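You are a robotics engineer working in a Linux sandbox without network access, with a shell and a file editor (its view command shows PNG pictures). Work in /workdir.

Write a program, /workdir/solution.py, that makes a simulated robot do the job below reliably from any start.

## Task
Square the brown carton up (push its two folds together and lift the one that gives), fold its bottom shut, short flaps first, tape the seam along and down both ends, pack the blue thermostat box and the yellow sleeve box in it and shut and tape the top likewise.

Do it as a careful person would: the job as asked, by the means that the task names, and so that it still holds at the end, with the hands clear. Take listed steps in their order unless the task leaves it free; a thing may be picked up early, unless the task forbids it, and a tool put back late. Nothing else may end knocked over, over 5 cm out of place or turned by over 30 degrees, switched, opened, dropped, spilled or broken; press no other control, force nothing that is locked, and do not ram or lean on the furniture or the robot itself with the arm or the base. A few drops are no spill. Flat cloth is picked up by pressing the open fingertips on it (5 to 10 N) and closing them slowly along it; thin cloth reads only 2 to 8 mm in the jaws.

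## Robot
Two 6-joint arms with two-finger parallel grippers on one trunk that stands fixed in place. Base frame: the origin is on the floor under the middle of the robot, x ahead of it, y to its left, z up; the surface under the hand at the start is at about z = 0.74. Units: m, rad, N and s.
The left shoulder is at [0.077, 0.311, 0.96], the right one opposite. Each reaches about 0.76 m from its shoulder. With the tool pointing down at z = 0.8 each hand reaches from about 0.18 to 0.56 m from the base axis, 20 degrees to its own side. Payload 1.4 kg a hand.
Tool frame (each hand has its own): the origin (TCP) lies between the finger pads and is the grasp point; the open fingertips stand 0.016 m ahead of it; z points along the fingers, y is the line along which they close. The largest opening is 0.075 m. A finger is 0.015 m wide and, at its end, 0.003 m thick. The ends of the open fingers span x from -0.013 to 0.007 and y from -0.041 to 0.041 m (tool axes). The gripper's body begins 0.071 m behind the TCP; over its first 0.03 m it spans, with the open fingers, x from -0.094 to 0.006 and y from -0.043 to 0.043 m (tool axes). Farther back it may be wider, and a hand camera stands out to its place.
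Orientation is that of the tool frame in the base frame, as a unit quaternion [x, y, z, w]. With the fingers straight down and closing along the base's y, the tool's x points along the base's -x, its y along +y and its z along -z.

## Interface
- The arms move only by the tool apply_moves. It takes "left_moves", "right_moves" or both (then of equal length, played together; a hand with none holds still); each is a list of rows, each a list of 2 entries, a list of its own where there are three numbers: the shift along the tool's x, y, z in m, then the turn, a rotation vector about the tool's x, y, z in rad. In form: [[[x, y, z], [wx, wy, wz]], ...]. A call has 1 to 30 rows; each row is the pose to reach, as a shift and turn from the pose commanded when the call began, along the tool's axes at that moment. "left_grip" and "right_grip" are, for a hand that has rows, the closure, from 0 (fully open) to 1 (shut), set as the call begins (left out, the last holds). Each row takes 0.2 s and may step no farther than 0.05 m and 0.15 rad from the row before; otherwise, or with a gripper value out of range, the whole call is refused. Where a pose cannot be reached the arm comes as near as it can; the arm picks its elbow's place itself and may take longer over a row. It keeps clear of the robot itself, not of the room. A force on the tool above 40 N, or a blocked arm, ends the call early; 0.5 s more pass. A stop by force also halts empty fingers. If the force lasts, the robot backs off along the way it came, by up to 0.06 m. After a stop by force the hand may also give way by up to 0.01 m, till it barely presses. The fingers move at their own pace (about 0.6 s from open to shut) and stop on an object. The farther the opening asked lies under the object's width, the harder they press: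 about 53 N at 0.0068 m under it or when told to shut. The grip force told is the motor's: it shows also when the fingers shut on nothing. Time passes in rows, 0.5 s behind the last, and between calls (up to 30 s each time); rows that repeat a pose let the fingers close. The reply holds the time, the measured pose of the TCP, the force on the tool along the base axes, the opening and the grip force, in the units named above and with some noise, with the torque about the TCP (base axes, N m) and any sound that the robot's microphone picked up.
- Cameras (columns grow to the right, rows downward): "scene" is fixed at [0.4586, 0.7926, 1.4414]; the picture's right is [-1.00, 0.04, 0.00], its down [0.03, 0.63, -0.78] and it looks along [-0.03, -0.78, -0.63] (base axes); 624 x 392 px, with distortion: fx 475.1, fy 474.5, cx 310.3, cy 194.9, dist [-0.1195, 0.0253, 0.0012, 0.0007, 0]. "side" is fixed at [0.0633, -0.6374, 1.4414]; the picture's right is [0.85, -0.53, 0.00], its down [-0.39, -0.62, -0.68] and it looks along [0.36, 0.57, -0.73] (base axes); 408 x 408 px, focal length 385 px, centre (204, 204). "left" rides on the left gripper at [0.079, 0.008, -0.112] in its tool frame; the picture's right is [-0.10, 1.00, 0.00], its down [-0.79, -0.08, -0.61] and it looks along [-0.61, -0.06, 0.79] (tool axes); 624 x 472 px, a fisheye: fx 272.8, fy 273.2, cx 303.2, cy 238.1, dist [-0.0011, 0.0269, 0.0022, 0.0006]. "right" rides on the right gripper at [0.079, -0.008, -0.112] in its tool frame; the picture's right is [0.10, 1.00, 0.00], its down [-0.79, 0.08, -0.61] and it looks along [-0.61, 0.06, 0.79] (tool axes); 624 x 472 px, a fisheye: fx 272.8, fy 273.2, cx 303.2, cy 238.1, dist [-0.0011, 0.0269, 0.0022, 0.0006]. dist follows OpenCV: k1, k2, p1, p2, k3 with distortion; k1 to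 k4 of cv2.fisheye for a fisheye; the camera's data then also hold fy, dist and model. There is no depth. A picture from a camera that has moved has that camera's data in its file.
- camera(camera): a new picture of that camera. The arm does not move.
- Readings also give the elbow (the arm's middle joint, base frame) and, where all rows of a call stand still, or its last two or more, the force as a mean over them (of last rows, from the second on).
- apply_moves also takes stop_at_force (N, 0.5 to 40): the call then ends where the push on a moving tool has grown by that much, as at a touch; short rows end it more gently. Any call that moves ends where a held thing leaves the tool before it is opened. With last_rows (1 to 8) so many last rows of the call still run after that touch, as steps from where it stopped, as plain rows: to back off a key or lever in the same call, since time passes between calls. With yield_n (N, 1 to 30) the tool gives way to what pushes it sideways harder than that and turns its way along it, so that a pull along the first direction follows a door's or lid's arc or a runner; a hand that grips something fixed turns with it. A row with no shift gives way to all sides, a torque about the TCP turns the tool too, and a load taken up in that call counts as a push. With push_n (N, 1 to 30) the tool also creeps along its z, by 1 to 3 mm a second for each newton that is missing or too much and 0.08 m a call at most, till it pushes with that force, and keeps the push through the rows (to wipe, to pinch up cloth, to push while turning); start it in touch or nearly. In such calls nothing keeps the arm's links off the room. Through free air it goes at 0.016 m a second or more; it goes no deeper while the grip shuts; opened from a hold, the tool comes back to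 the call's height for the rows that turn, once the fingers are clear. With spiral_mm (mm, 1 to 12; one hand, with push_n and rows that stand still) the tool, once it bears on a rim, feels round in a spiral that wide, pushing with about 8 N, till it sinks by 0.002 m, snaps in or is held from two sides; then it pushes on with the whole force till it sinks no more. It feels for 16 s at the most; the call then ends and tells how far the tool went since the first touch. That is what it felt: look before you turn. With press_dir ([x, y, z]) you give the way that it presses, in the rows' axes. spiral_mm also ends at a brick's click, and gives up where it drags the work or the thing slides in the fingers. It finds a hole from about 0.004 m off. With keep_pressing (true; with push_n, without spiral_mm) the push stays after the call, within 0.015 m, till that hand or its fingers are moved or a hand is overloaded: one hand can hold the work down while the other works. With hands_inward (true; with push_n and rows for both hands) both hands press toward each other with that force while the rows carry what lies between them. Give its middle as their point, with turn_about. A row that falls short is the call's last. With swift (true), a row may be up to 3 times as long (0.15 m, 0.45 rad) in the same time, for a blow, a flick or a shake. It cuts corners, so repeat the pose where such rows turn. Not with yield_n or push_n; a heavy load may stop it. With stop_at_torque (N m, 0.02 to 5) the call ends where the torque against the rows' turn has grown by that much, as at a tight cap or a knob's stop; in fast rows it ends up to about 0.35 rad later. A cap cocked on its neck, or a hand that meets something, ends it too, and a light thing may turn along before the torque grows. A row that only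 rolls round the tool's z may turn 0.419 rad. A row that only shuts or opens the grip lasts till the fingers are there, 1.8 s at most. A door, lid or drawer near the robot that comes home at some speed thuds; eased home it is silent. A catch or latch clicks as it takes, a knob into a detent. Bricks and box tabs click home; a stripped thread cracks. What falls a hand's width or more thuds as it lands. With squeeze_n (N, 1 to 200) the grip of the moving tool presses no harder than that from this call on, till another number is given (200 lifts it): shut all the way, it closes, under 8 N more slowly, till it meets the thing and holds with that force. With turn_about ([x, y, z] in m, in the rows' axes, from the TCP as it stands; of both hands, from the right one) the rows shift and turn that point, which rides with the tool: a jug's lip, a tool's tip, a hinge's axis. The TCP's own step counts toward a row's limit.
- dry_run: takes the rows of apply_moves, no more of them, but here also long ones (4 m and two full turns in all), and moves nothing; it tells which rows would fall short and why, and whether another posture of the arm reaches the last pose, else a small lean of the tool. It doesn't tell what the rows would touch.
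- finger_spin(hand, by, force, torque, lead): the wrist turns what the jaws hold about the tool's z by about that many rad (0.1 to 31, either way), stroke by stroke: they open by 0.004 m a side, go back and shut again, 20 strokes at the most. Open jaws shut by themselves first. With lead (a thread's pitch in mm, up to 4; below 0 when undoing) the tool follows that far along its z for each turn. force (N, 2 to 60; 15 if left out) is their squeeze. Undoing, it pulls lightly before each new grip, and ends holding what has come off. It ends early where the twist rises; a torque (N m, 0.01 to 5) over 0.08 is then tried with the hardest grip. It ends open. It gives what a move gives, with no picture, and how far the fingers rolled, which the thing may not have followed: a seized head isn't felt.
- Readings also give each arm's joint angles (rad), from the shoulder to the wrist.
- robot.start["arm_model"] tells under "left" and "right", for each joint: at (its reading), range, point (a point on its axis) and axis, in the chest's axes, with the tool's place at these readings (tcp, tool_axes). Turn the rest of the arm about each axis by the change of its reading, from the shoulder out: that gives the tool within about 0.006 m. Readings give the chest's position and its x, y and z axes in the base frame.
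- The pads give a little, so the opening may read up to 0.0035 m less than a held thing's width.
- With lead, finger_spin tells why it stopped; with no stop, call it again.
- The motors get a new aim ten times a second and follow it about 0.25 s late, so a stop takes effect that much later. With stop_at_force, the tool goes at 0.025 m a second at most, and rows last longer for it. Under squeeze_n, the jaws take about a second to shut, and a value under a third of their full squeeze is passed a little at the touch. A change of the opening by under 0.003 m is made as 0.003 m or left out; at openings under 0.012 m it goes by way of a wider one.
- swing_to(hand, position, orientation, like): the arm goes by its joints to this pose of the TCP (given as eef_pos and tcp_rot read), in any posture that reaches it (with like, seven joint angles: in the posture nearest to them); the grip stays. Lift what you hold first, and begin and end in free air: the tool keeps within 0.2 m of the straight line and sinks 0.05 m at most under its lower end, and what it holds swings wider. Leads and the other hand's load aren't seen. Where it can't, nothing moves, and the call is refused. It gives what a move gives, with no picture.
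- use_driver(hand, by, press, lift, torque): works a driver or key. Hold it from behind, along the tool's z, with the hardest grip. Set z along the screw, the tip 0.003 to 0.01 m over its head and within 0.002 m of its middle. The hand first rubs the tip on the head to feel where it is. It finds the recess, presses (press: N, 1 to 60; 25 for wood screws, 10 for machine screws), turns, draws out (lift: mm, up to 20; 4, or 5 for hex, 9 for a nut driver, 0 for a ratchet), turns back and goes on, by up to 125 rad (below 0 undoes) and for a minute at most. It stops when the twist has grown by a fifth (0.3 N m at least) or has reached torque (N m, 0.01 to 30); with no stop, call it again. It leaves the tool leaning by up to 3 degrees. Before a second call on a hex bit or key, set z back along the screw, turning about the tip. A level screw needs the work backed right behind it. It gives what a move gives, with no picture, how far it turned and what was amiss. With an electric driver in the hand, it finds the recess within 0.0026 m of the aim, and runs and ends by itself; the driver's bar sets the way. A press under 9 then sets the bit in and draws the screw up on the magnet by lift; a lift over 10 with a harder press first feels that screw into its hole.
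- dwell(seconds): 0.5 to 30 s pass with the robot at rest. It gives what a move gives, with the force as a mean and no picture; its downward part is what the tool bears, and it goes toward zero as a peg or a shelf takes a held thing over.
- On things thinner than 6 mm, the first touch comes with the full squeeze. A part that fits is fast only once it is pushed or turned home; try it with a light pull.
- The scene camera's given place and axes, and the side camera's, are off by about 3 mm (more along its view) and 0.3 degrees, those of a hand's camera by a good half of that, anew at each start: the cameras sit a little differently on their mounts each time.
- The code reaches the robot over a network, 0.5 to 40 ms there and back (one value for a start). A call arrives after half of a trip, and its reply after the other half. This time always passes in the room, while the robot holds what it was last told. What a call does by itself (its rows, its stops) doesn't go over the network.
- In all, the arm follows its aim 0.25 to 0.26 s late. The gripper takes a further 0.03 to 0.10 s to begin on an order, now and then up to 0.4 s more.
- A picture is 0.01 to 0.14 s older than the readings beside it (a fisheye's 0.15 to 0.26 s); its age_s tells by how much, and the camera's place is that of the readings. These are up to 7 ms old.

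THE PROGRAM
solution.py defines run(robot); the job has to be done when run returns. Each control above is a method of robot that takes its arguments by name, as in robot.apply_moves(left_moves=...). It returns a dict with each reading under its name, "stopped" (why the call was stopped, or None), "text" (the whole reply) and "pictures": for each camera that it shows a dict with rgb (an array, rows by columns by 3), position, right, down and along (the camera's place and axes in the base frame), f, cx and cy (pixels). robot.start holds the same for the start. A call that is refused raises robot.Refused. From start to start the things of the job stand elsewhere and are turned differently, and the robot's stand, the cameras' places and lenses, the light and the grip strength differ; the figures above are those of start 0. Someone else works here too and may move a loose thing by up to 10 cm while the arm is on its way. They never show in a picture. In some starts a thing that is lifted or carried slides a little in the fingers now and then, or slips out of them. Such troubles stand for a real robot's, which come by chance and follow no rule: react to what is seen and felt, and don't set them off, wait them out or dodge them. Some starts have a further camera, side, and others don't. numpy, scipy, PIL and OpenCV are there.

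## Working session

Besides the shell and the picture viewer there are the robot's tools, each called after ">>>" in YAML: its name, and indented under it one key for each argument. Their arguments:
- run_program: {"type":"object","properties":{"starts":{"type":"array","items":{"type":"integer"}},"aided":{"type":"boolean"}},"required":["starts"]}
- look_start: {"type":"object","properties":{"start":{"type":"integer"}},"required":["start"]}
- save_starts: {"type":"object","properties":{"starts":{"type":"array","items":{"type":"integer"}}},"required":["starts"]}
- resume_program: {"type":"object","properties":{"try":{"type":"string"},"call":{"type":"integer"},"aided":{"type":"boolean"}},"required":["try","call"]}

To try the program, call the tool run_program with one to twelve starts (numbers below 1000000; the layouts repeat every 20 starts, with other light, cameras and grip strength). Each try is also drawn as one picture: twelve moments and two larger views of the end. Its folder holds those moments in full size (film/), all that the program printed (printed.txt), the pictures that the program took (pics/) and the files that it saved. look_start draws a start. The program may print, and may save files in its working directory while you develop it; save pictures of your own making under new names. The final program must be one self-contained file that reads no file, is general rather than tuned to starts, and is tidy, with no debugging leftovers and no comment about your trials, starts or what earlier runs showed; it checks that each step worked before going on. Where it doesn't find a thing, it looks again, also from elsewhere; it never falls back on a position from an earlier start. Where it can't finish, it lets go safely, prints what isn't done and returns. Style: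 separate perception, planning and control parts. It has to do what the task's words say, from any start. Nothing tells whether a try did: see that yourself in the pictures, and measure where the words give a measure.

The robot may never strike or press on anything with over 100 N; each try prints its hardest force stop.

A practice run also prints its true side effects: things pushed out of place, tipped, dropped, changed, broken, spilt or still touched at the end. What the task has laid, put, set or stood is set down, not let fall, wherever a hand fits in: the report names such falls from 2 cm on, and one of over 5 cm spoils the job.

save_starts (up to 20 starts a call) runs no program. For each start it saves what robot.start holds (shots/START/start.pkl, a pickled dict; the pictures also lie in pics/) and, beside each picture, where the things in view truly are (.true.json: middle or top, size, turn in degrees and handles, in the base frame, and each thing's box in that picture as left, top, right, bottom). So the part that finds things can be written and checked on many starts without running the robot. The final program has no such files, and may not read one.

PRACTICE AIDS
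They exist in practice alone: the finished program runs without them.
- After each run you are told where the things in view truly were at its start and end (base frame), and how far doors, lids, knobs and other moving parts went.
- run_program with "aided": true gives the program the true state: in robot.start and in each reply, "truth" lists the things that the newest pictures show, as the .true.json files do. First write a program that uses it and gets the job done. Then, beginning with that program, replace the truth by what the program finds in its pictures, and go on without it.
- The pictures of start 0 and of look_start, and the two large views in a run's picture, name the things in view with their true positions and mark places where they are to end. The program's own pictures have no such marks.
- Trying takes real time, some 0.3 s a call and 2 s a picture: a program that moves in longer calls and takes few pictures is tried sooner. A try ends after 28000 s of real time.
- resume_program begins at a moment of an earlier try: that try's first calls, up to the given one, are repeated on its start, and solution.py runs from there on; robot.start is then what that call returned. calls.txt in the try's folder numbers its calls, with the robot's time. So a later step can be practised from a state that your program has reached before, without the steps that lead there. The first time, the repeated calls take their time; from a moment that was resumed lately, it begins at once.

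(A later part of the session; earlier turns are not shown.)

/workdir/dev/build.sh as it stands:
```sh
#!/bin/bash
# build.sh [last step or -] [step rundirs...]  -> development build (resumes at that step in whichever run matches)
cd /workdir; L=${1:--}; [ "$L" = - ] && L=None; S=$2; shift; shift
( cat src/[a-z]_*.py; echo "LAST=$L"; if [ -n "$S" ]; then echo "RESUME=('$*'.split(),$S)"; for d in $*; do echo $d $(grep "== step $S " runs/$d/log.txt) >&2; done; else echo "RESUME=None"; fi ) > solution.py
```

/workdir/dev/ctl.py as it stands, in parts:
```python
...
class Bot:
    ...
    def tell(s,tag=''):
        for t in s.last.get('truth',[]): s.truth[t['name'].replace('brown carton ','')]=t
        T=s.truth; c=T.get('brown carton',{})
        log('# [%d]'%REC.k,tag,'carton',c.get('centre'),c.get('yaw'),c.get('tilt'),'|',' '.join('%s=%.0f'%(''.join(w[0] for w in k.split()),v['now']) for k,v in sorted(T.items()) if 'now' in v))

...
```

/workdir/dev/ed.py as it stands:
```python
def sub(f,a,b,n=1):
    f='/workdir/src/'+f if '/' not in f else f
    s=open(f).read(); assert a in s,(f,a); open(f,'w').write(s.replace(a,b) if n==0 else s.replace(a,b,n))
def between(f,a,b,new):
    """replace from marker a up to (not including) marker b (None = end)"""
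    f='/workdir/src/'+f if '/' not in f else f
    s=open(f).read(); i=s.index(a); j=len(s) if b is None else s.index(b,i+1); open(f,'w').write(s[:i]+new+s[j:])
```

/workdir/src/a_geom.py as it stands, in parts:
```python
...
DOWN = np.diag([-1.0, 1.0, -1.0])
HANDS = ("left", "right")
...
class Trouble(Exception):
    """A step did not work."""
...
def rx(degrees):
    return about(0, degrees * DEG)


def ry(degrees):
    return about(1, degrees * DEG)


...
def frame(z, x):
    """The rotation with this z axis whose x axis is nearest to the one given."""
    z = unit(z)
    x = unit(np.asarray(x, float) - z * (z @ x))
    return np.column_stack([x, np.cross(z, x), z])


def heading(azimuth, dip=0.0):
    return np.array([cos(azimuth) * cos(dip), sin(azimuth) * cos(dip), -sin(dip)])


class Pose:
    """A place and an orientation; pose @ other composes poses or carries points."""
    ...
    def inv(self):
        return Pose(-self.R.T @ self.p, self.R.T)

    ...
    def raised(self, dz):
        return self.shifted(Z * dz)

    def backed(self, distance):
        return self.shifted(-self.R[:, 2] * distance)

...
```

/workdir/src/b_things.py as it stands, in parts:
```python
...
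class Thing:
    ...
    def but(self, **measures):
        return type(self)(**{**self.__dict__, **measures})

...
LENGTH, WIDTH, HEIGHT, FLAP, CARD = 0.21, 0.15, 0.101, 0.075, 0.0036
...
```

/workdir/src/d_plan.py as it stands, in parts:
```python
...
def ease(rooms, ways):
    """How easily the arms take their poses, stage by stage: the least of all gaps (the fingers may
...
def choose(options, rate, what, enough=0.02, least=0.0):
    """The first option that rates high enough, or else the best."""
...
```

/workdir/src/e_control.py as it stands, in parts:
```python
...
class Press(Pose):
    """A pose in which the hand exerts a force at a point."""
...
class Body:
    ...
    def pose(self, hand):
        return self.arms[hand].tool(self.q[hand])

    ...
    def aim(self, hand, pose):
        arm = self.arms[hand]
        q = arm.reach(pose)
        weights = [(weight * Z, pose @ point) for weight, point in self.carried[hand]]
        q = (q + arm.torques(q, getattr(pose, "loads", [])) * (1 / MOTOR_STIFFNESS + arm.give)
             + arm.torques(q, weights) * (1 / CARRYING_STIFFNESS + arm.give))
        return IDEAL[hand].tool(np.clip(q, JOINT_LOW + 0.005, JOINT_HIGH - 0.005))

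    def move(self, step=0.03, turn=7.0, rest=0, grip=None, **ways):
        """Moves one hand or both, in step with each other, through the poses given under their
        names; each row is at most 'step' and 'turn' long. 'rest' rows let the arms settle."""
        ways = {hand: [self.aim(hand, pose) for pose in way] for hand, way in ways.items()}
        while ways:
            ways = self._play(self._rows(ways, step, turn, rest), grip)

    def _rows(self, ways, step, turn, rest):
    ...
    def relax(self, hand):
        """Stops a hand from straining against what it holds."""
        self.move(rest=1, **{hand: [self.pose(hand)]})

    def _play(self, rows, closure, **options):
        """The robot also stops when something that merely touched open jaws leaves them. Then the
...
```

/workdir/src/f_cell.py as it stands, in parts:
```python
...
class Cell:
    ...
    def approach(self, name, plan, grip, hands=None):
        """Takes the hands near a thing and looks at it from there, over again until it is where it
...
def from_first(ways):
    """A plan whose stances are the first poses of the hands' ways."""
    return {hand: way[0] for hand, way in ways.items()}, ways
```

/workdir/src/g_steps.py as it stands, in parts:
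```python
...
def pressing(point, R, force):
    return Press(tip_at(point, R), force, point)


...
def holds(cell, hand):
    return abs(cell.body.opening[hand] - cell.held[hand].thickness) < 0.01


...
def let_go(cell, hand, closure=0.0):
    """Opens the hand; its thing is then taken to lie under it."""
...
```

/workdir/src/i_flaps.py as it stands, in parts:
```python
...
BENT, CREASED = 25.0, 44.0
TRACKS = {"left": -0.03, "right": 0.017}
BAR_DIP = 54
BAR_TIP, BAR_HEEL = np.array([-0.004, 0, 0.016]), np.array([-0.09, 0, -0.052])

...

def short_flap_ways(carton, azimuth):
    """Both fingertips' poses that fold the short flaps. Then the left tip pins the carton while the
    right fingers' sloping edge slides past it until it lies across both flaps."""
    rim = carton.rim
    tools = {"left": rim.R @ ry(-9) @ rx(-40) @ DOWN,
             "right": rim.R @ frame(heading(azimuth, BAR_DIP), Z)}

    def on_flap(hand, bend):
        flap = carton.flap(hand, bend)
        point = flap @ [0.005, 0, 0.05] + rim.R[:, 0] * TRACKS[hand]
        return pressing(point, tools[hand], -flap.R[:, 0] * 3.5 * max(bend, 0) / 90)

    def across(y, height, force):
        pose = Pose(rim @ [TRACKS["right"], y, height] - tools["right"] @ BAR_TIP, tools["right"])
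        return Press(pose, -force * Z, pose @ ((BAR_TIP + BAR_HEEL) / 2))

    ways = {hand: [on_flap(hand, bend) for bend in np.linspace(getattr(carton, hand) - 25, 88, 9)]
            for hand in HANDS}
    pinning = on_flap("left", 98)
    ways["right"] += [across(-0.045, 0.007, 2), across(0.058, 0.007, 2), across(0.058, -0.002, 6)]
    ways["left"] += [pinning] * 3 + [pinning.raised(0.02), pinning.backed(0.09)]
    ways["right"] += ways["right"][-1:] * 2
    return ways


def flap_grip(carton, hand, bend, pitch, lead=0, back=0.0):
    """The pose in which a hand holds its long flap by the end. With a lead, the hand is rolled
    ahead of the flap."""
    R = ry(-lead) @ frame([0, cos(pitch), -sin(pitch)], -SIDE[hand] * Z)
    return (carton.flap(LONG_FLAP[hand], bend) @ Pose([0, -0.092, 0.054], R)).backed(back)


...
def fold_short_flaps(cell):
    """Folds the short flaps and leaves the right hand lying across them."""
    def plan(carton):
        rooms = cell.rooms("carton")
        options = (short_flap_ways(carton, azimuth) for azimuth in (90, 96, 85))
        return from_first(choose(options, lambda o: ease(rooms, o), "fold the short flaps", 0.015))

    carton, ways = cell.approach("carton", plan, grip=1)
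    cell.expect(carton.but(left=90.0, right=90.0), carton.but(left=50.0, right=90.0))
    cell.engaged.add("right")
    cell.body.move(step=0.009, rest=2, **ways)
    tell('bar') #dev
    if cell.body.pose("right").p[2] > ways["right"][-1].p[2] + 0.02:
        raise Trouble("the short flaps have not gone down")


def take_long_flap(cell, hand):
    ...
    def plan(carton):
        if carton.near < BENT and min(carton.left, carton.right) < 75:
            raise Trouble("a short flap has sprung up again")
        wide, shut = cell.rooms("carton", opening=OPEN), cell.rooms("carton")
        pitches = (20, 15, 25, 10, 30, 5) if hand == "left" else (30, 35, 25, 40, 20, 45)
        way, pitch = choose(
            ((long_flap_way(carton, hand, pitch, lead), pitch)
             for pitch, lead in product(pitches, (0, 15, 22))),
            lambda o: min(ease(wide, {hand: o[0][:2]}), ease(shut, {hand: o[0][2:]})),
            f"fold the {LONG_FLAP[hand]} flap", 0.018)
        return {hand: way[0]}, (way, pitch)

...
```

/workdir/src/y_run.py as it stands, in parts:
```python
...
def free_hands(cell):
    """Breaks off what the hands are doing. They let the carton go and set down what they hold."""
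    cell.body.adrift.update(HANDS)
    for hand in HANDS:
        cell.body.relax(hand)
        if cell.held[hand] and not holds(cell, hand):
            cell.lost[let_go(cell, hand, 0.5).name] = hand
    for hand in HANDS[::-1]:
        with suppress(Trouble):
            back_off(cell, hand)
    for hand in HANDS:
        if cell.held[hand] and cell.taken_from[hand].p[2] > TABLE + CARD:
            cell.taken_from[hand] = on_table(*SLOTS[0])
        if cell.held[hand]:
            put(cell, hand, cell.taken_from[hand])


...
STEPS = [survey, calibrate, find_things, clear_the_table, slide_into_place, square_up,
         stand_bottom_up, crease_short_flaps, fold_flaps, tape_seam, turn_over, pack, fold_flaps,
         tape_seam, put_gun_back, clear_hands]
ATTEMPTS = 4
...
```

View /workdir/runs/075_start6/film.png

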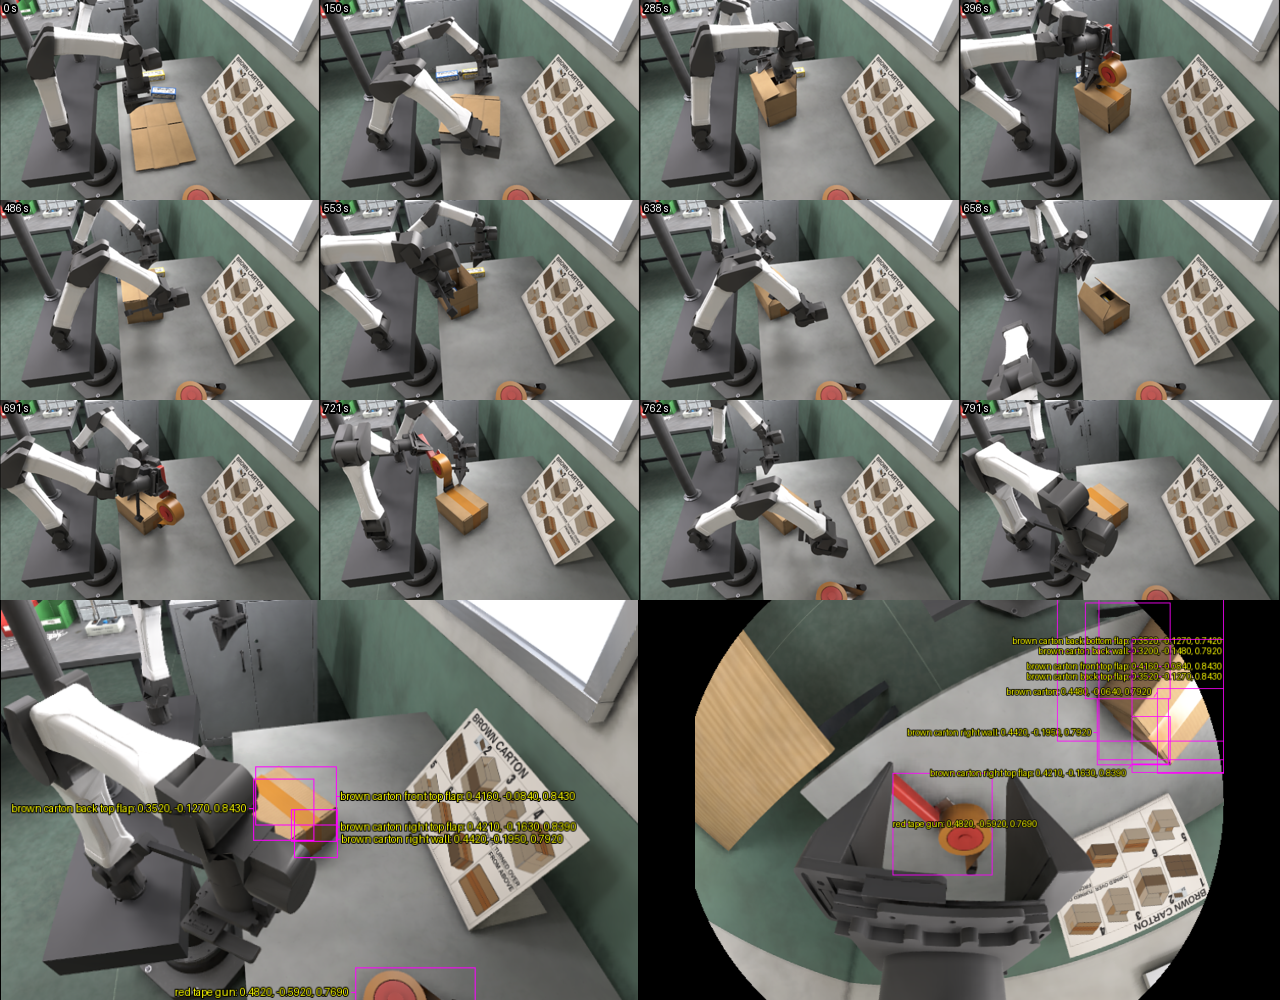

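```bash
cd /workdir; N=200 W=150 dev/lg 075_start8 9 | grep -v choose | tail -n +42 | grep -E '^#|!!'; ls runs/075_start8/film; sed -n 86,175p src/g_steps.py
```

```text
# [247] fit42 carton q=.88 sc30/35 le10/12 ri17/18 x=.427 y=-.046 yaw=11 sway=1 sd3.6 n[-2 -3 0] r[1 1 -1] | fbf=52 rbf=87
# [251] fit43 tape g q=.10 ri5/49 sc2/12 si2/25 x=.741 y=-.228 yaw=81 sd8.7 err [-6 167 0] yaw -21.2 tilt 0 handle [-40 160 0]
# [257] fit44 tape g q=1.00 ri16/16 le3/3 ri0/0 sc0/0 si0/0 x=.745 y=-.391 yaw=104 sd5.6 err [-2 4 0] yaw 1.8 tilt 0 handle [1 6 0]
# [264] fit45 tape g q=1.00 ri16/16 le3/3 ri0/0 le5/5 ri23/23 sc0/0 si0/0 x=.745 y=-.392 yaw=102 sd2.6 err [-2 3 0] yaw .2 tilt 0 handle [-2 4 0]
# [266] fit46 tape g q=1.00 sc0/0 ri24/24 x=.745 y=-.393 yaw=102 sd3.7 err [-2 2 0] yaw -.1 tilt 0 handle [-2 2 0]
!! retry the arms have no room to move the tape gun
# [270] fit47 tape g q=1.00 sc0/0 ri21/21 x=.746 y=-.391 yaw=102 sd3.7 err [-1 4 0] yaw .1 tilt 0 handle [-1 4 0]
!! retry the arms have no room to move the tape gun
!! Trouble('the arms have no room to move the tape gun') 
00_0s.png
01_37s.png
02_95s.png
03_132s.png
04_190s.png
05_236s.png
06_288s.png
07_318s.png
08_357s.png
09_405s.png
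10_438s.png
11_438s.png
def pressing(point, R, force):
    return Press(tip_at(point, R), force, point)


def hover(pose, height=0.035):
    """The pose from which a grasp is reached, and by which it is left."""
    return pose.backed(0.035).raised(height)


def grasp_ease(rooms, hand, pose):
    return ease(rooms, {hand: [pose, hover(pose, 0.01)]})


def close_on(cell, hand, name, grasp):
    """Shuts the hand on a thing, at this pose in the thing's frame. Returns whether it has it."""
    body, thing = cell.body, cell.things[name]
    body.grip([hand], 1, thing.squeeze, rows=7)
    if abs(body.opening[hand] - thing.thickness) > 0.006:
        body.grip([hand], 0.1)
        return False
    held = cell.held[hand] = cell.things.pop(name).but(origin=Pose()).at(grasp.inv())
    body.carried[hand] = [(held.weight, held.base @ held.centre)]
    cell.taken_from[hand] = thing.base
    cell.homes.setdefault(name, thing.base)
    return True


def take(cell, hand, name, plan):
    """Grasps a box or the gun. plan(thing) gives the tool's pose in the thing's frame, and the
    details of where the thing is to go, which are returned."""
    def stance(thing):
        grasp, details = plan(thing)
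        return {hand: hover(thing.base @ grasp)}, (grasp, details)

    thing, (grasp, details) = cell.approach(name, stance, grip=0)
    pose = thing.base @ grasp
    cell.body.move(step=0.018, rest=2, **{hand: [hover(pose, 0.005), pose]})
    if not close_on(cell, hand, name, grasp):
        cell.body.move(rest=2, **{hand: [hover(pose, 0.005), hover(pose)]})
        cell.alternatives += thing.fallen()
        raise Trouble(f"the {name} is not between the fingers")
    return details


def lift(cell, hand, height):
    pose = cell.taken_from[hand].raised(height) @ cell.held[hand].base.inv()
    cell.body.move(step=0.012, rest=1, **{hand: [pose]})


def holds(cell, hand):
    return abs(cell.body.opening[hand] - cell.held[hand].thickness) < 0.01


def feel_and_look(cell, hand):
    """Checks that the hand still holds its thing, and measures how it sits in the fingers."""
    held, (picture,) = cell.held[hand], cell.eyes.take(hand)
    if not holds(cell, hand):
        raise Trouble(f"the {held.name} has slipped out of the fingers")
    tool = cell.body.arms[hand].tool(picture.joints)
    picture.doubt = (0.001, 0.15)
    fit = Fit(held.but(origin=tool), held.play, [picture], (40, 24, 12, 6, 4))
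    log_fit(fit) #dev
    if fit.quality > 0.5:
        cell.held[hand] = fit.thing.but(origin=Pose())
    return cell.held[hand]


def let_go(cell, hand, closure=0.0):
    """Opens the hand; its thing is then taken to lie under it."""
    body, held = cell.body, cell.held[hand]
    thing = held.but(origin=Thing.origin).at(body.pose(hand) @ held.base)
    cell.things[held.name] = thing.but(z=0.0, pitch=0.0, roll=0.0)
    cell.held[hand], body.carried[hand] = None, []
    body.grip([hand], closure)
    return cell.things[held.name]


def set_down(cell, hand, place):
    """Lowers the thing in the hand from just above a place, and lets go."""
    body = cell.body
    pose = place @ feel_and_look(cell, hand).base.inv()
    body.move(step=0.008, rest=2, **{hand: [pose.raised(0.012), pose]})
    body.carried[hand] = []
    body.move(step=0.006, **{hand: [pose]})
    name = let_go(cell, hand).name
    body.move(step=0.02, rest=2, **{hand: [hover(pose, 0.005), hover(pose)]})
    cell.look(name, (hand,))


def put(cell, hand, place):
```

View /workdir/runs/075_start8/film.png

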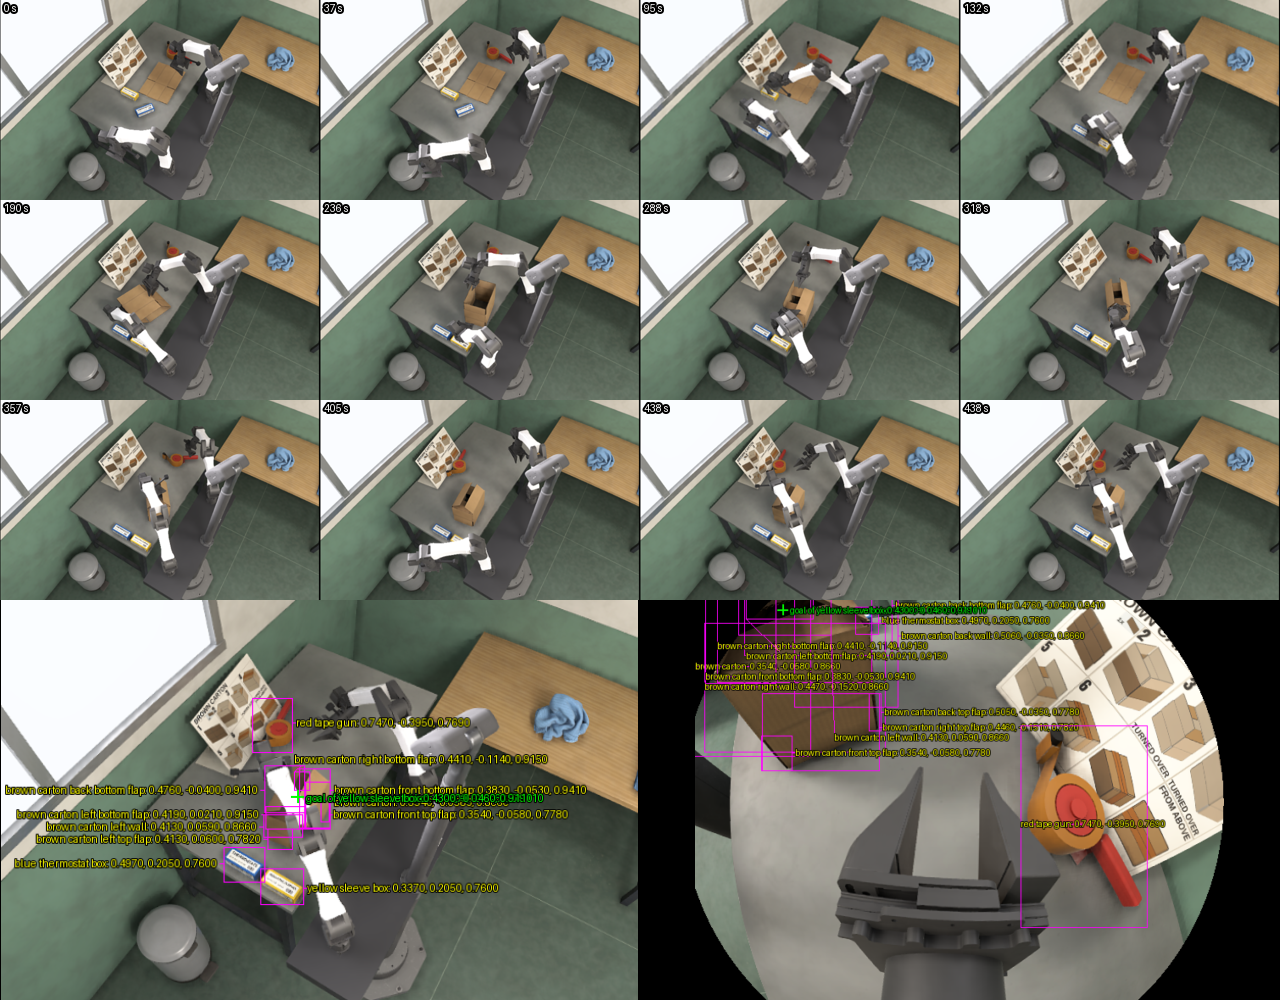

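```bash
cd /workdir; for s in 1 3 6; do echo S$s; W=150 dev/lg 075_start$s 8-12 '!!|^T.*bar|== step (8|12)'; done; N=300 W=200 dev/lg 075_start1 12 | grep -B9 -A1 '!!'; N=300 W=170 dev/lg 075_start3 3-11 | grep -B4 -A6 '!!'|head -12
```

```text
S1
== step 8 fold_flaps at call 147 t=236 real=205
T [155] bar [.266, -.041, .866] -69.0 90 lbf=57 lw=90 rbf=95 rw=90
!! retry a short flap has sprung up again
T [191] bar [.262, -.024, .866] -76.0 90 lbf=102 lw=90 rbf=105 rw=90
== step 12 fold_flaps at call 359 t=622 real=670
T [367] bar [.432, .027, .792] -69.0 90 bbf=90 fbf=90 lbf=90 ltf=98 lw=90 rbf=90 rtf=94 rw=90
S3
== step 8 fold_flaps at call 144 t=228 real=203
T [152] bar [.277, -.082, .866] -75.0 90 lbf=102 lw=89 rbf=102 rw=89
!! retry the arms have no room to take the yellow sleeve box
== step 12 fold_flaps at call 363 t=613 real=653
T [372] bar [.439, .021, .792] -70.0 90 bbf=90 fbf=90 lbf=90 ltf=98 lw=90 rbf=90 rtf=91 rw=90
!! retry a short flap has sprung up again
T [392] bar [.439, .021, .792] -70.0 90 bbf=90 fbf=90 lbf=90 ltf=98 lw=90 rbf=90 rtf=91 rw=90
!! retry a short flap has sprung up again
T [412] bar [.439, .022, .792] -70.0 90 bbf=90 fbf=90 lbf=90 ltf=98 lw=90 rbf=90 rtf=92 rw=90
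S6
== step 8 fold_flaps at call 157 t=248 real=226
T [165] bar [.276, -.075, .866] -72.0 90 lbf=99 lw=91 rbf=100 rw=91
== step 12 fold_flaps at call 333 t=574 real=612
T [342] bar [.433, .022, .792] -70.0 90 bbf=90 fbf=90 lbf=90 ltf=98 lw=90 rbf=90 rtf=92 rw=90
 [282] t=494 r [.346 -.274 1.028] e[1 0 -0] .3d F[2 1 -0] w0.000
choose take the yellow sleeve box .017
 [283] t=498 l [.335 .204 .838] e[1 -1 -0] .7d F[-4 1 0] w0.075
# [285] fit46 yellow q=1.00 sc0/0 le54/54 x=.337 y=.164 yaw=-1 sd2.5 err [-2 2 0] yaw -1.7 tilt 0
!! retry the arms have no room to take the yellow sleeve box
 [286] t=499 l [.335 .203 .838] e[0 -1 -0] .1d F[0 -0 1] w0.075
 [287] t=500 r [.346 -.274 1.028] e[0 -0 -0] .1d F[-2 0 -3] w0.000
choose take the carton between them .019
choose take the carton between them .067
 [288] t=504 l [.311 .138 .817] e[1 -1 -1] .5d F[1 -1 3] w0.000
 [289] t=508 r [.414 -.154 .818] e[-0 -0 -1] .5d F[-4 -0 1] w0.000
```

```bash
cd /workdir; W=230 dev/lg 075_start1 8 | sed -n 3,12p | grep -v choose; W=230 dev/lg 075_start3 8 | sed -n 5,8p| grep -v choose;  W=230 dev/lg 075_start6 8 | sed -n 5,8p| grep -v choose; N=100 W=200 dev/lg 075_start3 12 | grep -B1 '!!'
```

```text
 [148] t=239 l [.303 .01 .97] e[-1 -0 -1] .6d F[3 -4 1] w0.000
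 [149] t=244 r [.389 -.175 .974] e[-0 -1 1] .4d F[0 0 1] w0.000
# [152] fit26 carton q=.89 sc45/45 le110/115 ri102/128 x=.353 y=-.079 yaw=11 near=-1 left=54 far=-1 right=50 sway=0 wall=87 sd1.9 n[0 2 0] f[0 0 -1] l[1 1 -1] r[0 1 0] | lbf=54 lw=87 rbf=50
 [153] t=251 l [.305 -.016 .935] e[-1 1 -0] .1d F[1 0 -2] w0.000 r [.358 -.027 .918] e[2 5 6] 2.3d F[2 0 3] w0.000
 [154] t=254 l [.286 .036 .991] e[1 0 0] .6d F[2 -3 0] w0.000 r [.358 -.027 .918] e[2 5 6] 2.1d F[0 1 4] w0.000
T [155] bar [.266, -.041, .866] -69.0 90 lbf=57 lw=90 rbf=95 rw=90
 [156] t=258 l [.25 .049 .987] e[-0 1 -0] .7d F[3 -1 1] w0.074
# [158] fit27 carton q=.95 sc45/45 le91/98 x=.335 y=-.015 yaw=21 near=-1 left=57 far=-1 sway=0 wall=91 sd2.7 n[-2 -1 0] f[-2 -1 -1] l[-1 -1 -1] r[-4 -2 -1] | lbf=57 lw=90 rbf=95
# [149] fit26 carton q=.91 sc37/38 le104/116 ri114/126 x=.354 y=-.079 yaw=12 near=-1 left=53 far=-3 right=52 sway=0 wall=87 sd2.0 n[1 -1 0] f[1 -2 -1] l[1 -1 -1] r[1 -1 0] | lbf=53 lw=87 rbf=50
 [150] t=243 l [.304 -.016 .926] e[-1 -1 -2] .2d F[-0 -0 -3] w0.000 r [.359 -.029 .916] e[3 3 4] 1.4d F[-4 -2 7] w0.000
 [151] t=246 l [.287 .033 .989] e[2 -1 -2] .6d F[2 -3 0] w0.000 r [.359 -.029 .916] e[3 3 4] 1.4d F[-3 -1 5] w0.000
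# [162] fit28 carton q=.92 sc28/32 le110/114 ri115/128 x=.350 y=-.070 yaw=9 near=-2 left=54 far=-2 right=51 sway=0 wall=87 sd1.9 n[3 2 0] f[3 1 -1] l[3 1 -1] r[3 1 -1] | lbf=53 lw=87 rbf=50
 [163] t=263 l [.304 -.005 .927] e[0 -0 -1] .1d F[-0 -1 -2] w0.000 r [.358 -.019 .919] e[2 4 7] 1.9d F[-0 0 8] w0.000
 [164] t=266 l [.287 .046 .989] e[1 -1 -1] .4d F[1 -1 -1] w0.000 r [.358 -.019 .919] e[2 4 7] 1.9d F[-1 0 7] w0.000
# [375] fit63 carton q=.92 sc22/23 le69/76 x=.366 y=-.008 yaw=18 near=2 left=67 far=0 sd2.6 f[0 -4 0] n[-2 0 0] l[1 -1 0] r[-4 -3 0] | bbf=90 fbf=90 lbf=90 ltf=98 lw=90 rbf=90 rtf=91
!! retry a short flap has sprung up again
--
# [395] fit66 carton q=.92 sc20/21 le69/76 x=.366 y=-.008 yaw=19 near=2 left=68 far=0 sd2.6 f[0 -4 0] n[-1 0 0] l[1 -2 0] r[-2 -3 0] | bbf=90 fbf=90 lbf=90 ltf=98 lw=90 rbf=90 rtf=92
!! retry a short flap has sprung up again
```

```bash
cd /workdir; cat > src/x_exp.py <<'E'


def fold_short_flaps(cell):
    def plan(carton):
        rooms = cell.rooms("carton")
        options = (short_flap_ways(carton, azimuth) for azimuth in (90, 96, 85))
        return from_first(choose(options, lambda o: ease(rooms, o), "fold the short flaps", 0.015))

    carton, ways = cell.approach("carton", plan, grip=1)
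    body = cell.body
    rows = body._rows({h: [body.aim(h, p) for p in w] for h, w in ways.items()}, 0.009, 7, 0)
    for k in range(0, len(rows['left']), 3):
        body._play({h: r[k:k+3] for h, r in rows.items()}, None)
        tell(k + 3)
    raise SystemError
E
dev/build.sh 9 8 075_start1
```

```text
075_start1 == step 8 fold_flaps at call 147 t=236 real=205
```

>>> resume_program:
  try: "075_start1"
  call: 147
  aided: true

```text
start 1: the program ran to its end; ended at 262 s after 37 calls; force stops 0; side effects: carton left bottom is still touched; carton right bottom is still touched; picture: runs/076_start1/film.png
truly, at the start (base frame, m): brown carton middle [0.388, -0.181, 0.742], turned -112.0 degrees; blue thermostat box middle [0.28, 0.009, 0.76], turned 9.0 degrees; brown carton inside top [0.347, -0.165, 0.818], turned -112.0 degrees; yellow sleeve box middle [0.542, 0.053, 0.76], turned -23.0 degrees; brown carton front bottom flap middle [0.306, -0.148, 0.742], turned to 0.0 degrees (shut 90.0, open 0.0); brown carton back bottom flap middle [0.25, -0.288, 0.751], turned to 0.0 degrees (shut 90.0, open 0.0); brown carton left bottom flap middle [0.32, -0.122, 0.748], turned to 0.0 degrees (shut 90.0, open 0.0); brown carton back wall middle [0.333, -0.32, 0.751], turned to 178.0 degrees (shut 90.0, open 0.0); brown carton left wall middle [0.399, -0.153, 0.748], turned to 2.0 degrees (shut 90.0, open 0.0); brown carton right bottom flap middle [0.243, -0.317, 0.744], turned to -0.0 degrees (shut 90.0, open 0.0); brown carton right wall middle [0.322, -0.349, 0.744], turned to 2.0 degrees (shut 90.0, open 0.0); brown carton front top flap middle [0.471, -0.214, 0.742], turned to 0.0 degrees (shut 90.0, open 0.0); brown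 carton left top flap middle [0.478, -0.184, 0.748], turned to 0.0 degrees (shut 90.0, open 0.0); brown carton back top flap middle [0.415, -0.353, 0.751], turned to 0.0 degrees (shut 90.0, open 0.0); brown carton right top flap middle [0.401, -0.38, 0.744], turned to -0.0 degrees (shut 90.0, open 0.0); leaflet middle [0.713, -0.307, 0.873], turned -95.0 degrees
truly, at the end (base frame, m): brown carton middle [0.278, -0.086, 0.866], turned -76.0 degrees; blue thermostat box middle [0.335, 0.205, 0.76], turned 1.0 degrees; brown carton inside top [0.352, -0.068, 0.911], turned -76.0 degrees; yellow sleeve box middle [0.494, 0.205, 0.76], turned 0.0 degrees; brown carton left bottom flap middle [0.336, 0.0, 0.907], turned to 99.8 degrees (shut 90.0, open 0.0); brown carton back bottom flap middle [0.428, -0.048, 0.955], turned to -1.8 degrees (shut 90.0, open 0.0); brown carton left wall middle [0.327, 0.037, 0.866], turned to 90.6 degrees (shut 90.0, open 0.0); brown carton back wall middle [0.426, -0.048, 0.866], turned to 89.4 degrees (shut 90.0, open 0.0); brown carton front bottom flap middle [0.277, -0.086, 0.955], turned to -1.5 degrees (shut 90.0, open 0.0); brown carton right bottom flap middle [0.368, -0.134, 0.908], turned to 97.8 degrees (shut 90.0, open 0.0); brown carton right wall middle [0.377, -0.171, 0.866], turned to 90.6 degrees (shut 90.0, open 0.0); brown carton left top flap middle [0.327, 0.038, 0.782], turned to -1.4 degrees (shut 90.0, open 0.0); brown carton back top flap middle [0.426, -0.048, 0.778], turned to 1.0 degrees (shut 90.0, open 0.0); brown carton front top flap middle [0.278, -0.086, 0.778], turned to 1.0 degrees (shut 90.0, open 0.0); brown carton right top flap middle [0.377, -0.17, 0.782], turned to 0.6 degrees (shut 90.0,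 open 0.0)
truly, parts that move: brown carton front bottom flap turns from 90 (shut) to 0 (open) degrees: 0 at the start, -1.5 to 0.8 on the way, -1.5 at the end; brown carton back bottom flap turns from 90 (shut) to 0 (open) degrees: 0 at the start, -23.7 to 10.4 on the way, -1.8 at the end; brown carton left bottom flap turns from 90 (shut) to 0 (open) degrees: 0 at the start, 0 to 108.8 on the way, 99.8 at the end; brown carton back wall turns from 90 (shut) to 0 (open) degrees: 178 at the start, 48.8 to 178 on the way, 89.4 at the end; brown carton left wall turns from 90 (shut) to 0 (open) degrees: 2 at the start, 2 to 131.2 on the way, 90.6 at the end; brown carton right bottom flap turns from 90 (shut) to 0 (open) degrees: -0 at the start, -1.9 to 97.8 on the way, 97.8 at the end; brown carton right wall turns from 90 (shut) to 0 (open) degrees: 2 at the start, 2 to 131.2 on the way, 90.6 at the end; brown carton front top flap turns from 90 (shut) to 0 (open) degrees: 0 at the start, 0 to 12.1 on the way, 1 at the end
failed in fold_flaps SystemError()
```

```bash
cd /workdir; W=230 dev/lg 076_start1 8 | tail -n +8 | head -28 | sed -E 's/F\[[^]]*\] w0.000//g; s/ t=[0-9]+//; s/(rw|lw)=[0-9]+//g' | paste - - 
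```

```text
T [155] 3 [.277, -.091, .866] -79.0 90 lbf=54  rbf=50 	 [156] l [.302 -.01 .945] e[-2 -1 2] .4d  r [.384 -.148 .95] e[-0 -0 4] .8d 
T [157] 6 [.277, -.091, .866] -79.0 90 lbf=68  rbf=62 	 [158] l [.303 -.014 .924] e[1 -4 6] 1.5d  r [.383 -.142 .928] e[-0 2 6] 1.6d 
T [159] 9 [.277, -.091, .866] -79.0 90 lbf=96  rbf=92 	 [160] l [.303 -.013 .913] e[2 -6 8] 2.5d  r [.379 -.128 .933] e[0 -1 0] .3d 
T [161] 12 [.276, -.091, .866] -79.0 90 lbf=109  rbf=87 	 [162] l [.302 -.012 .913] e[2 -6 7] 2.5d  r [.373 -.099 .933] e[0 0 0] .4d 
T [163] 15 [.277, -.086, .866] -77.0 90 lbf=107  rbf=88 	 [164] l [.302 -.012 .913] e[2 -5 7] 2.4d  r [.368 -.072 .934] e[0 -0 1] .6d 
T [165] 18 [.278, -.086, .866] -76.0 90 lbf=107  rbf=82 	 [166] l [.302 -.012 .913] e[2 -5 7] 2.4d  r [.362 -.044 .934] e[-1 1 1] .8d 
T [167] 21 [.278, -.086, .866] -76.0 90 lbf=107  rbf=77 	 [168] l [.302 -.012 .913] e[2 -6 7] 2.4d  r [.358 -.028 .93] e[0 0 4] 1.0d 
T [169] 24 [.278, -.086, .866] -76.0 90 lbf=107  rbf=80 	 [170] l [.303 -.013 .917] e[2 -3 3] 1.5d  r [.358 -.028 .918] e[3 3 6] 2.3d 
T [171] 27 [.278, -.086, .866] -76.0 90 lbf=104  rbf=98 	 [172] l [.304 -.017 .934] e[-1 -1 -1] .3d  r [.358 -.028 .918] e[3 3 5] 2.3d 
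T [173] 30 [.278, -.086, .866] -76.0 90 lbf=100  rbf=98 	 [174] l [.303 -.008 .953] e[1 -1 -0] .4d  r [.358 -.028 .918] e[3 3 5] 2.3d 
T [175] 33 [.278, -.086, .866] -76.0 90 lbf=100  rbf=98 	 [176] l [.296 .011 .969] e[2 -1 -1] .5d  r [.358 -.028 .918] e[3 3 5] 2.3d 
T [177] 36 [.278, -.086, .866] -76.0 90 lbf=100  rbf=98 	 [178] l [.289 .029 .985] e[1 -1 -1] .4d  r [.358 -.028 .918] e[3 3 5] 2.3d 
T [179] 39 [.278, -.086, .866] -76.0 90 lbf=100  rbf=98 	 [180] l [.287 .035 .99] e[1 -1 -1] .5d  r [.358 -.028 .918] e[3 3 5] 2.3d 
T [181] 42 [.278, -.086, .866] -76.0 90 lbf=100  rbf=98 	!! SystemError() Traceback (most recent call last):
```

```bash
cd /workdir; cat > src/x_exp.py <<'E'


def fold_short_flaps(cell):
    def plan(carton):
        rooms = cell.rooms("carton")
        options = (short_flap_ways(carton, azimuth) for azimuth in (90, 96, 85))
        return from_first(choose(options, lambda o: ease(rooms, o), "fold the short flaps", 0.015))

    body = cell.body
    for cut in (12, 16, 20, 24, 30):
        carton, ways = cell.approach("carton", plan, grip=1)
        rows = body._rows({h: [body.aim(h, p) for p in w] for h, w in ways.items()}, 0.009, 7, 0)
        body._play({h: r[:cut] for h, r in rows.items()}, None); tell(cut)
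        body._play({h: r[cut:] for h, r in rows.items()}, None); tell('end')
        bar = body.pose("right")
        body.move(step=0.015, right=[bar.raised(0.06), bar.backed(0.06).raised(0.06)])
        cell.things['carton'] = carton.but(left=56., right=54.)
    raise SystemError
E
dev/build.sh 9 8 075_start1
```

```text
075_start1 == step 8 fold_flaps at call 147 t=236 real=205
```

>>> resume_program:
  try: "075_start1"
  call: 147
  aided: true

```text
start 1: the program ran to its end; ended at 331 s after 64 calls; force stops 0; side effects: none; picture: runs/077_start1/film.png
truly, at the start (base frame, m): brown carton middle [0.388, -0.181, 0.742], turned -112.0 degrees; blue thermostat box middle [0.28, 0.009, 0.76], turned 9.0 degrees; brown carton inside top [0.347, -0.165, 0.818], turned -112.0 degrees; yellow sleeve box middle [0.542, 0.053, 0.76], turned -23.0 degrees; brown carton front bottom flap middle [0.306, -0.148, 0.742], turned to 0.0 degrees (shut 90.0, open 0.0); brown carton back bottom flap middle [0.25, -0.288, 0.751], turned to 0.0 degrees (shut 90.0, open 0.0); brown carton left bottom flap middle [0.32, -0.122, 0.748], turned to 0.0 degrees (shut 90.0, open 0.0); brown carton back wall middle [0.333, -0.32, 0.751], turned to 178.0 degrees (shut 90.0, open 0.0); brown carton left wall middle [0.399, -0.153, 0.748], turned to 2.0 degrees (shut 90.0, open 0.0); brown carton right bottom flap middle [0.243, -0.317, 0.744], turned to -0.0 degrees (shut 90.0, open 0.0); brown carton right wall middle [0.322, -0.349, 0.744], turned to 2.0 degrees (shut 90.0, open 0.0); brown carton front top flap middle [0.471, -0.214, 0.742], turned to 0.0 degrees (shut 90.0, open 0.0); brown carton left top flap middle [0.478, -0.184, 0.748], turned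 to 0.0 degrees (shut 90.0, open 0.0); brown carton back top flap middle [0.415, -0.353, 0.751], turned to 0.0 degrees (shut 90.0, open 0.0); brown carton right top flap middle [0.401, -0.38, 0.744], turned to -0.0 degrees (shut 90.0, open 0.0); leaflet middle [0.713, -0.307, 0.873], turned -95.0 degrees
truly, at the end (base frame, m): brown carton middle [0.238, 0.015, 0.866], turned -60.0 degrees; blue thermostat box middle [0.335, 0.205, 0.76], turned 1.0 degrees; brown carton inside top [0.305, 0.053, 0.911], turned -60.0 degrees; yellow sleeve box middle [0.494, 0.205, 0.76], turned 0.0 degrees; brown carton left bottom flap middle [0.27, 0.112, 0.928], turned to 66.4 degrees (shut 90.0, open 0.0); brown carton back bottom flap middle [0.376, 0.086, 0.955], turned to -1.8 degrees (shut 90.0, open 0.0); brown carton front bottom flap middle [0.238, 0.015, 0.955], turned to -0.8 degrees (shut 90.0, open 0.0); brown carton right bottom flap middle [0.344, -0.014, 0.934], turned to 57.3 degrees (shut 90.0, open 0.0); brown carton left wall middle [0.254, 0.144, 0.866], turned to 87.5 degrees (shut 90.0, open 0.0); brown carton back wall middle [0.375, 0.086, 0.866], turned to 92.5 degrees (shut 90.0, open 0.0); brown carton right wall middle [0.359, -0.042, 0.866], turned to 87.5 degrees (shut 90.0, open 0.0); brown carton left top flap middle [0.254, 0.143, 0.782], turned to 0.9 degrees (shut 90.0, open 0.0); brown carton front top flap middle [0.239, 0.016, 0.778], turned to 1.3 degrees (shut 90.0, open 0.0); brown carton back top flap middle [0.374, 0.086, 0.778], turned to 0.4 degrees (shut 90.0, open 0.0); brown carton right top flap middle [0.359, -0.042, 0.782], turned to 0.6 degrees (shut 90.0, open 0.0)
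truly, parts that move: brown carton front bottom flap turns from 90 (shut) to 0 (open) degrees: 0 at the start, -1.5 to 0 on the way, -0.8 at the end; brown carton back bottom flap turns from 90 (shut) to 0 (open) degrees: 0 at the start, -1.8 to 0 on the way, -1.8 at the end; brown carton left bottom flap turns from 90 (shut) to 0 (open) degrees: 0 at the start, 0 to 110.9 on the way, 66.4 at the end; brown carton back wall turns from 90 (shut) to 0 (open) degrees: 178 at the start, 87.9 to 178 on the way, 92.5 at the end; brown carton left wall turns from 90 (shut) to 0 (open) degrees: 2 at the start, 2 to 92.1 on the way, 87.5 at the end; brown carton right bottom flap turns from 90 (shut) to 0 (open) degrees: -0 at the start, -0 to 99.3 on the way, 57.3 at the end; brown carton right wall turns from 90 (shut) to 0 (open) degrees: 2 at the start, 2 to 92.1 on the way, 87.5 at the end; brown carton front top flap turns from 90 (shut) to 0 (open) degrees: 0 at the start, 0 to 1.3 on the way, 1.3 at the end
failed in fold_flaps SystemError()
```

```bash
cd /workdir; N=200 W=230 dev/lg 077_start1 8 | grep -B1 ^T | grep -v '^--' | sed -E 's/F\[[^]]*\] w0.000//g; s/ t=[0-9]+//; s/(rw|lw)=[0-9]+//g' | paste - - 
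```

```text
 [154] l [.302 -.013 .914] e[2 -5 8] 2.5d  r [.38 -.128 .933] e[1 -1 0] .3d 	T [155] 12 [.276, -.09, .866] -78.0 90 lbf=108  rbf=87 
 [156] l [.286 .035 .99] e[1 -0 -1] .4d  r [.358 -.028 .918] e[3 4 5] 2.1d 	T [157] end [.266, -.038, .866] -68.0 90 lbf=57  rbf=97 
 [169] l [.276 .053 .912] e[3 -5 6] 2.3d  r [.357 -.013 .933] e[1 -0 1] .6d 	T [170] 16 [.258, -.017, .866] -63.0 90 lbf=105  rbf=88 
 [171] l [.252 .095 .99] e[0 -1 -1] .4d  r [.33 .046 .917] e[2 4 8] 1.9d 	T [172] end [.24, .014, .866] -61.0 90 lbf=60  rbf=94 
 [184] l [.241 .099 .914] e[4 -5 7] 2.2d  r [.316 .07 .933] e[-1 1 2] .6d 	T [185] 20 [.239, .015, .866] -61.0 90 lbf=109  rbf=78 
 [186] l [.211 .14 .989] e[0 0 -1] .5d  r [.299 .099 .914] e[3 3 5] 1.5d 	T [187] end [.239, .014, .866] -61.0 90 lbf=106  rbf=99 
 [194] l [.239 .1 .913] e[4 -5 7] 2.1d  r [.297 .101 .925] e[1 0 1] .5d 	T [195] 24 [.239, .015, .866] -61.0 90 lbf=111  rbf=86 
 [196] l [.208 .14 .99] e[-0 0 -1] .4d  r [.297 .1 .914] e[3 3 5] 1.7d 	T [197] end [.239, .015, .866] -61.0 90 lbf=106  rbf=98 
 [204] l [.244 .095 .936] e[0 -1 1] .3d  r [.298 .099 .913] e[3 3 5] 1.1d 	T [205] 30 [.238, .015, .866] -60.0 90 lbf=106  rbf=99 
 [206] l [.209 .139 .989] e[1 0 -1] .6d  r [.298 .099 .913] e[3 3 5] 1.1d 	T [207] end [.238, .015, .866] -60.0 90 lbf=106  rbf=99 
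```

```bash
cd /workdir; rm src/x_exp.py
python3 - <<'E'
exec(open('dev/ed.py').read())
between('i_flaps.py','def short_flap_ways','def flap_grip','''def short_flap_ways(carton, azimuth):
    """The poses in which the right fingers' sloping edge, like a bar, comes down on the edge of the
    right flap, while the left fingertip tucks the left flap under it. Neither may slide on the
    card, which would drag the carton along."""
    rim = carton.rim

    def tip(bend):
        flap = carton.flap("left", bend)
        point = flap @ [0.005, 0, 0.05] - 0.03 * rim.R[:, 0]
        return pressing(point, rim.R @ ry(-9) @ rx(-40) @ DOWN, -flap.R[:, 0] * 2.5 * bend / 90)

    def bar(bend, force):
        R = rim.R @ frame(heading(azimuth, 53), Z)
        edge = carton.flap("right", bend) @ [CARD / 2, 0, FLAP]
        pose = Pose(edge + rim.R @ [0.017, BAR_REACH + LENGTH / 2 - FLAP, 0] - R @ BAR_TIP, R)
        return Press(pose, -force * Z, pose @ ((BAR_TIP + BAR_HEEL) / 2))

    shares = np.linspace(0, 1, 7)
    left = [tip(np.interp(share, (0, 0.67), (carton.left, 84))) for share in shares]
    right = [bar(np.interp(share, (0, 1), (carton.right, 90)), 6 * share ** 2) for share in shares]
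    return {"left": [tip(carton.left - 25), *left, left[-1].raised(0.015), left[-1].backed(0.08)],
            "right": [right[0].raised(0.025), *right, right[-1], right[-1]]}


''')
sub('i_flaps.py','''TRACKS = {"left": -0.03, "right": 0.017}
BAR_DIP = 54
''','''BAR_REACH = 0.056
''')
sub('i_flaps.py','''carton.but(left=90.0, right=90.0), carton.but(left=50.0, right=90.0))
    cell.engaged.add("right")
    cell.body.move(step=0.009''','''carton.but(left=90.0, right=90.0))
    cell.engaged.add("right")
    cell.body.move(step=0.007''')
sub('i_flaps.py','''        raise Trouble("the short flaps have not gone down")
''','''        raise Trouble("the short flaps have not gone down")
    cell.alternatives = []
''')
sub('i_flaps.py','''        if carton.near < BENT and min(carton.left, carton.right) < 75:
            raise Trouble("a short flap has sprung up again")
''','''        bar = carton.rim.inv() @ cell.body.pose("right") @ BAR_TIP
        if "right" in cell.engaged and abs(bar[1] - BAR_REACH) > 0.02:
            raise Trouble("the short flaps are not both held down")
''')
sub('y_run.py','''turn_over, pack, fold_flaps,
         tape_seam''','''turn_over, pack,
         crease_short_flaps, fold_flaps, tape_seam''')
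between('y_run.py','    cell.body.adrift.update(HANDS)','    for hand in HANDS[::-1]:','''    cell.body.adrift.update(HANDS)
    for hand in HANDS:
        if cell.held[hand] and not holds(cell, hand):
            cell.lost[cell.held[hand].name] = hand
            let_go(cell, hand, 0.5)
    for hand in HANDS:
        with suppress(Stopped):
            cell.body.relax(hand)
''')
E
dev/build.sh - ; OMP_NUM_THREADS=1 python3 dev/mock3.py 1 4 12 5 2>&1 | tail -5; grep -h "choose.*short" /tmp/mock/{1,4,12,5}/log.txt | uniq | tr '\n' ';'
```

```text
start 1 211 calls 629 s robot 18 s cpu {'margin': (0.07, 4), 'fixed': (0.012, 118, 'left'), 'arms': (0.013, 193)}
start 4 208 calls 611 s robot 20 s cpu {'margin': (0.02, 162), 'fixed': (-0.004, 167, 'left'), 'arms': (0.016, 98)}
start 5 195 calls 596 s robot 17 s cpu {'margin': (0.1, 10), 'fixed': (0.012, 111, 'left'), 'arms': (0.005, 80)}
start 12 212 calls 636 s robot 25 s cpu {'margin': (0.1, 158), 'fixed': (0.009, 182, 'right'), 'arms': (0.015, 191)}
choose crease the short flaps  0.02;choose fold the short flaps  0.018;choose crease the short flaps  0.053;choose fold the short flaps  0.023;choose crease the short flaps  0.02;choose fold the short flaps  0.018;choose crease the short flaps  0.053;choose fold the short flaps  0.022;choose crease the short flaps  0.02;choose fold the short flaps  0.018;choose crease the short flaps  0.053;choose fold the short flaps  0.023;choose crease the short flaps  0.02;choose fold the short flaps  0.018;choose crease the short flaps  0.053;choose fold the short flaps  0.023;
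```

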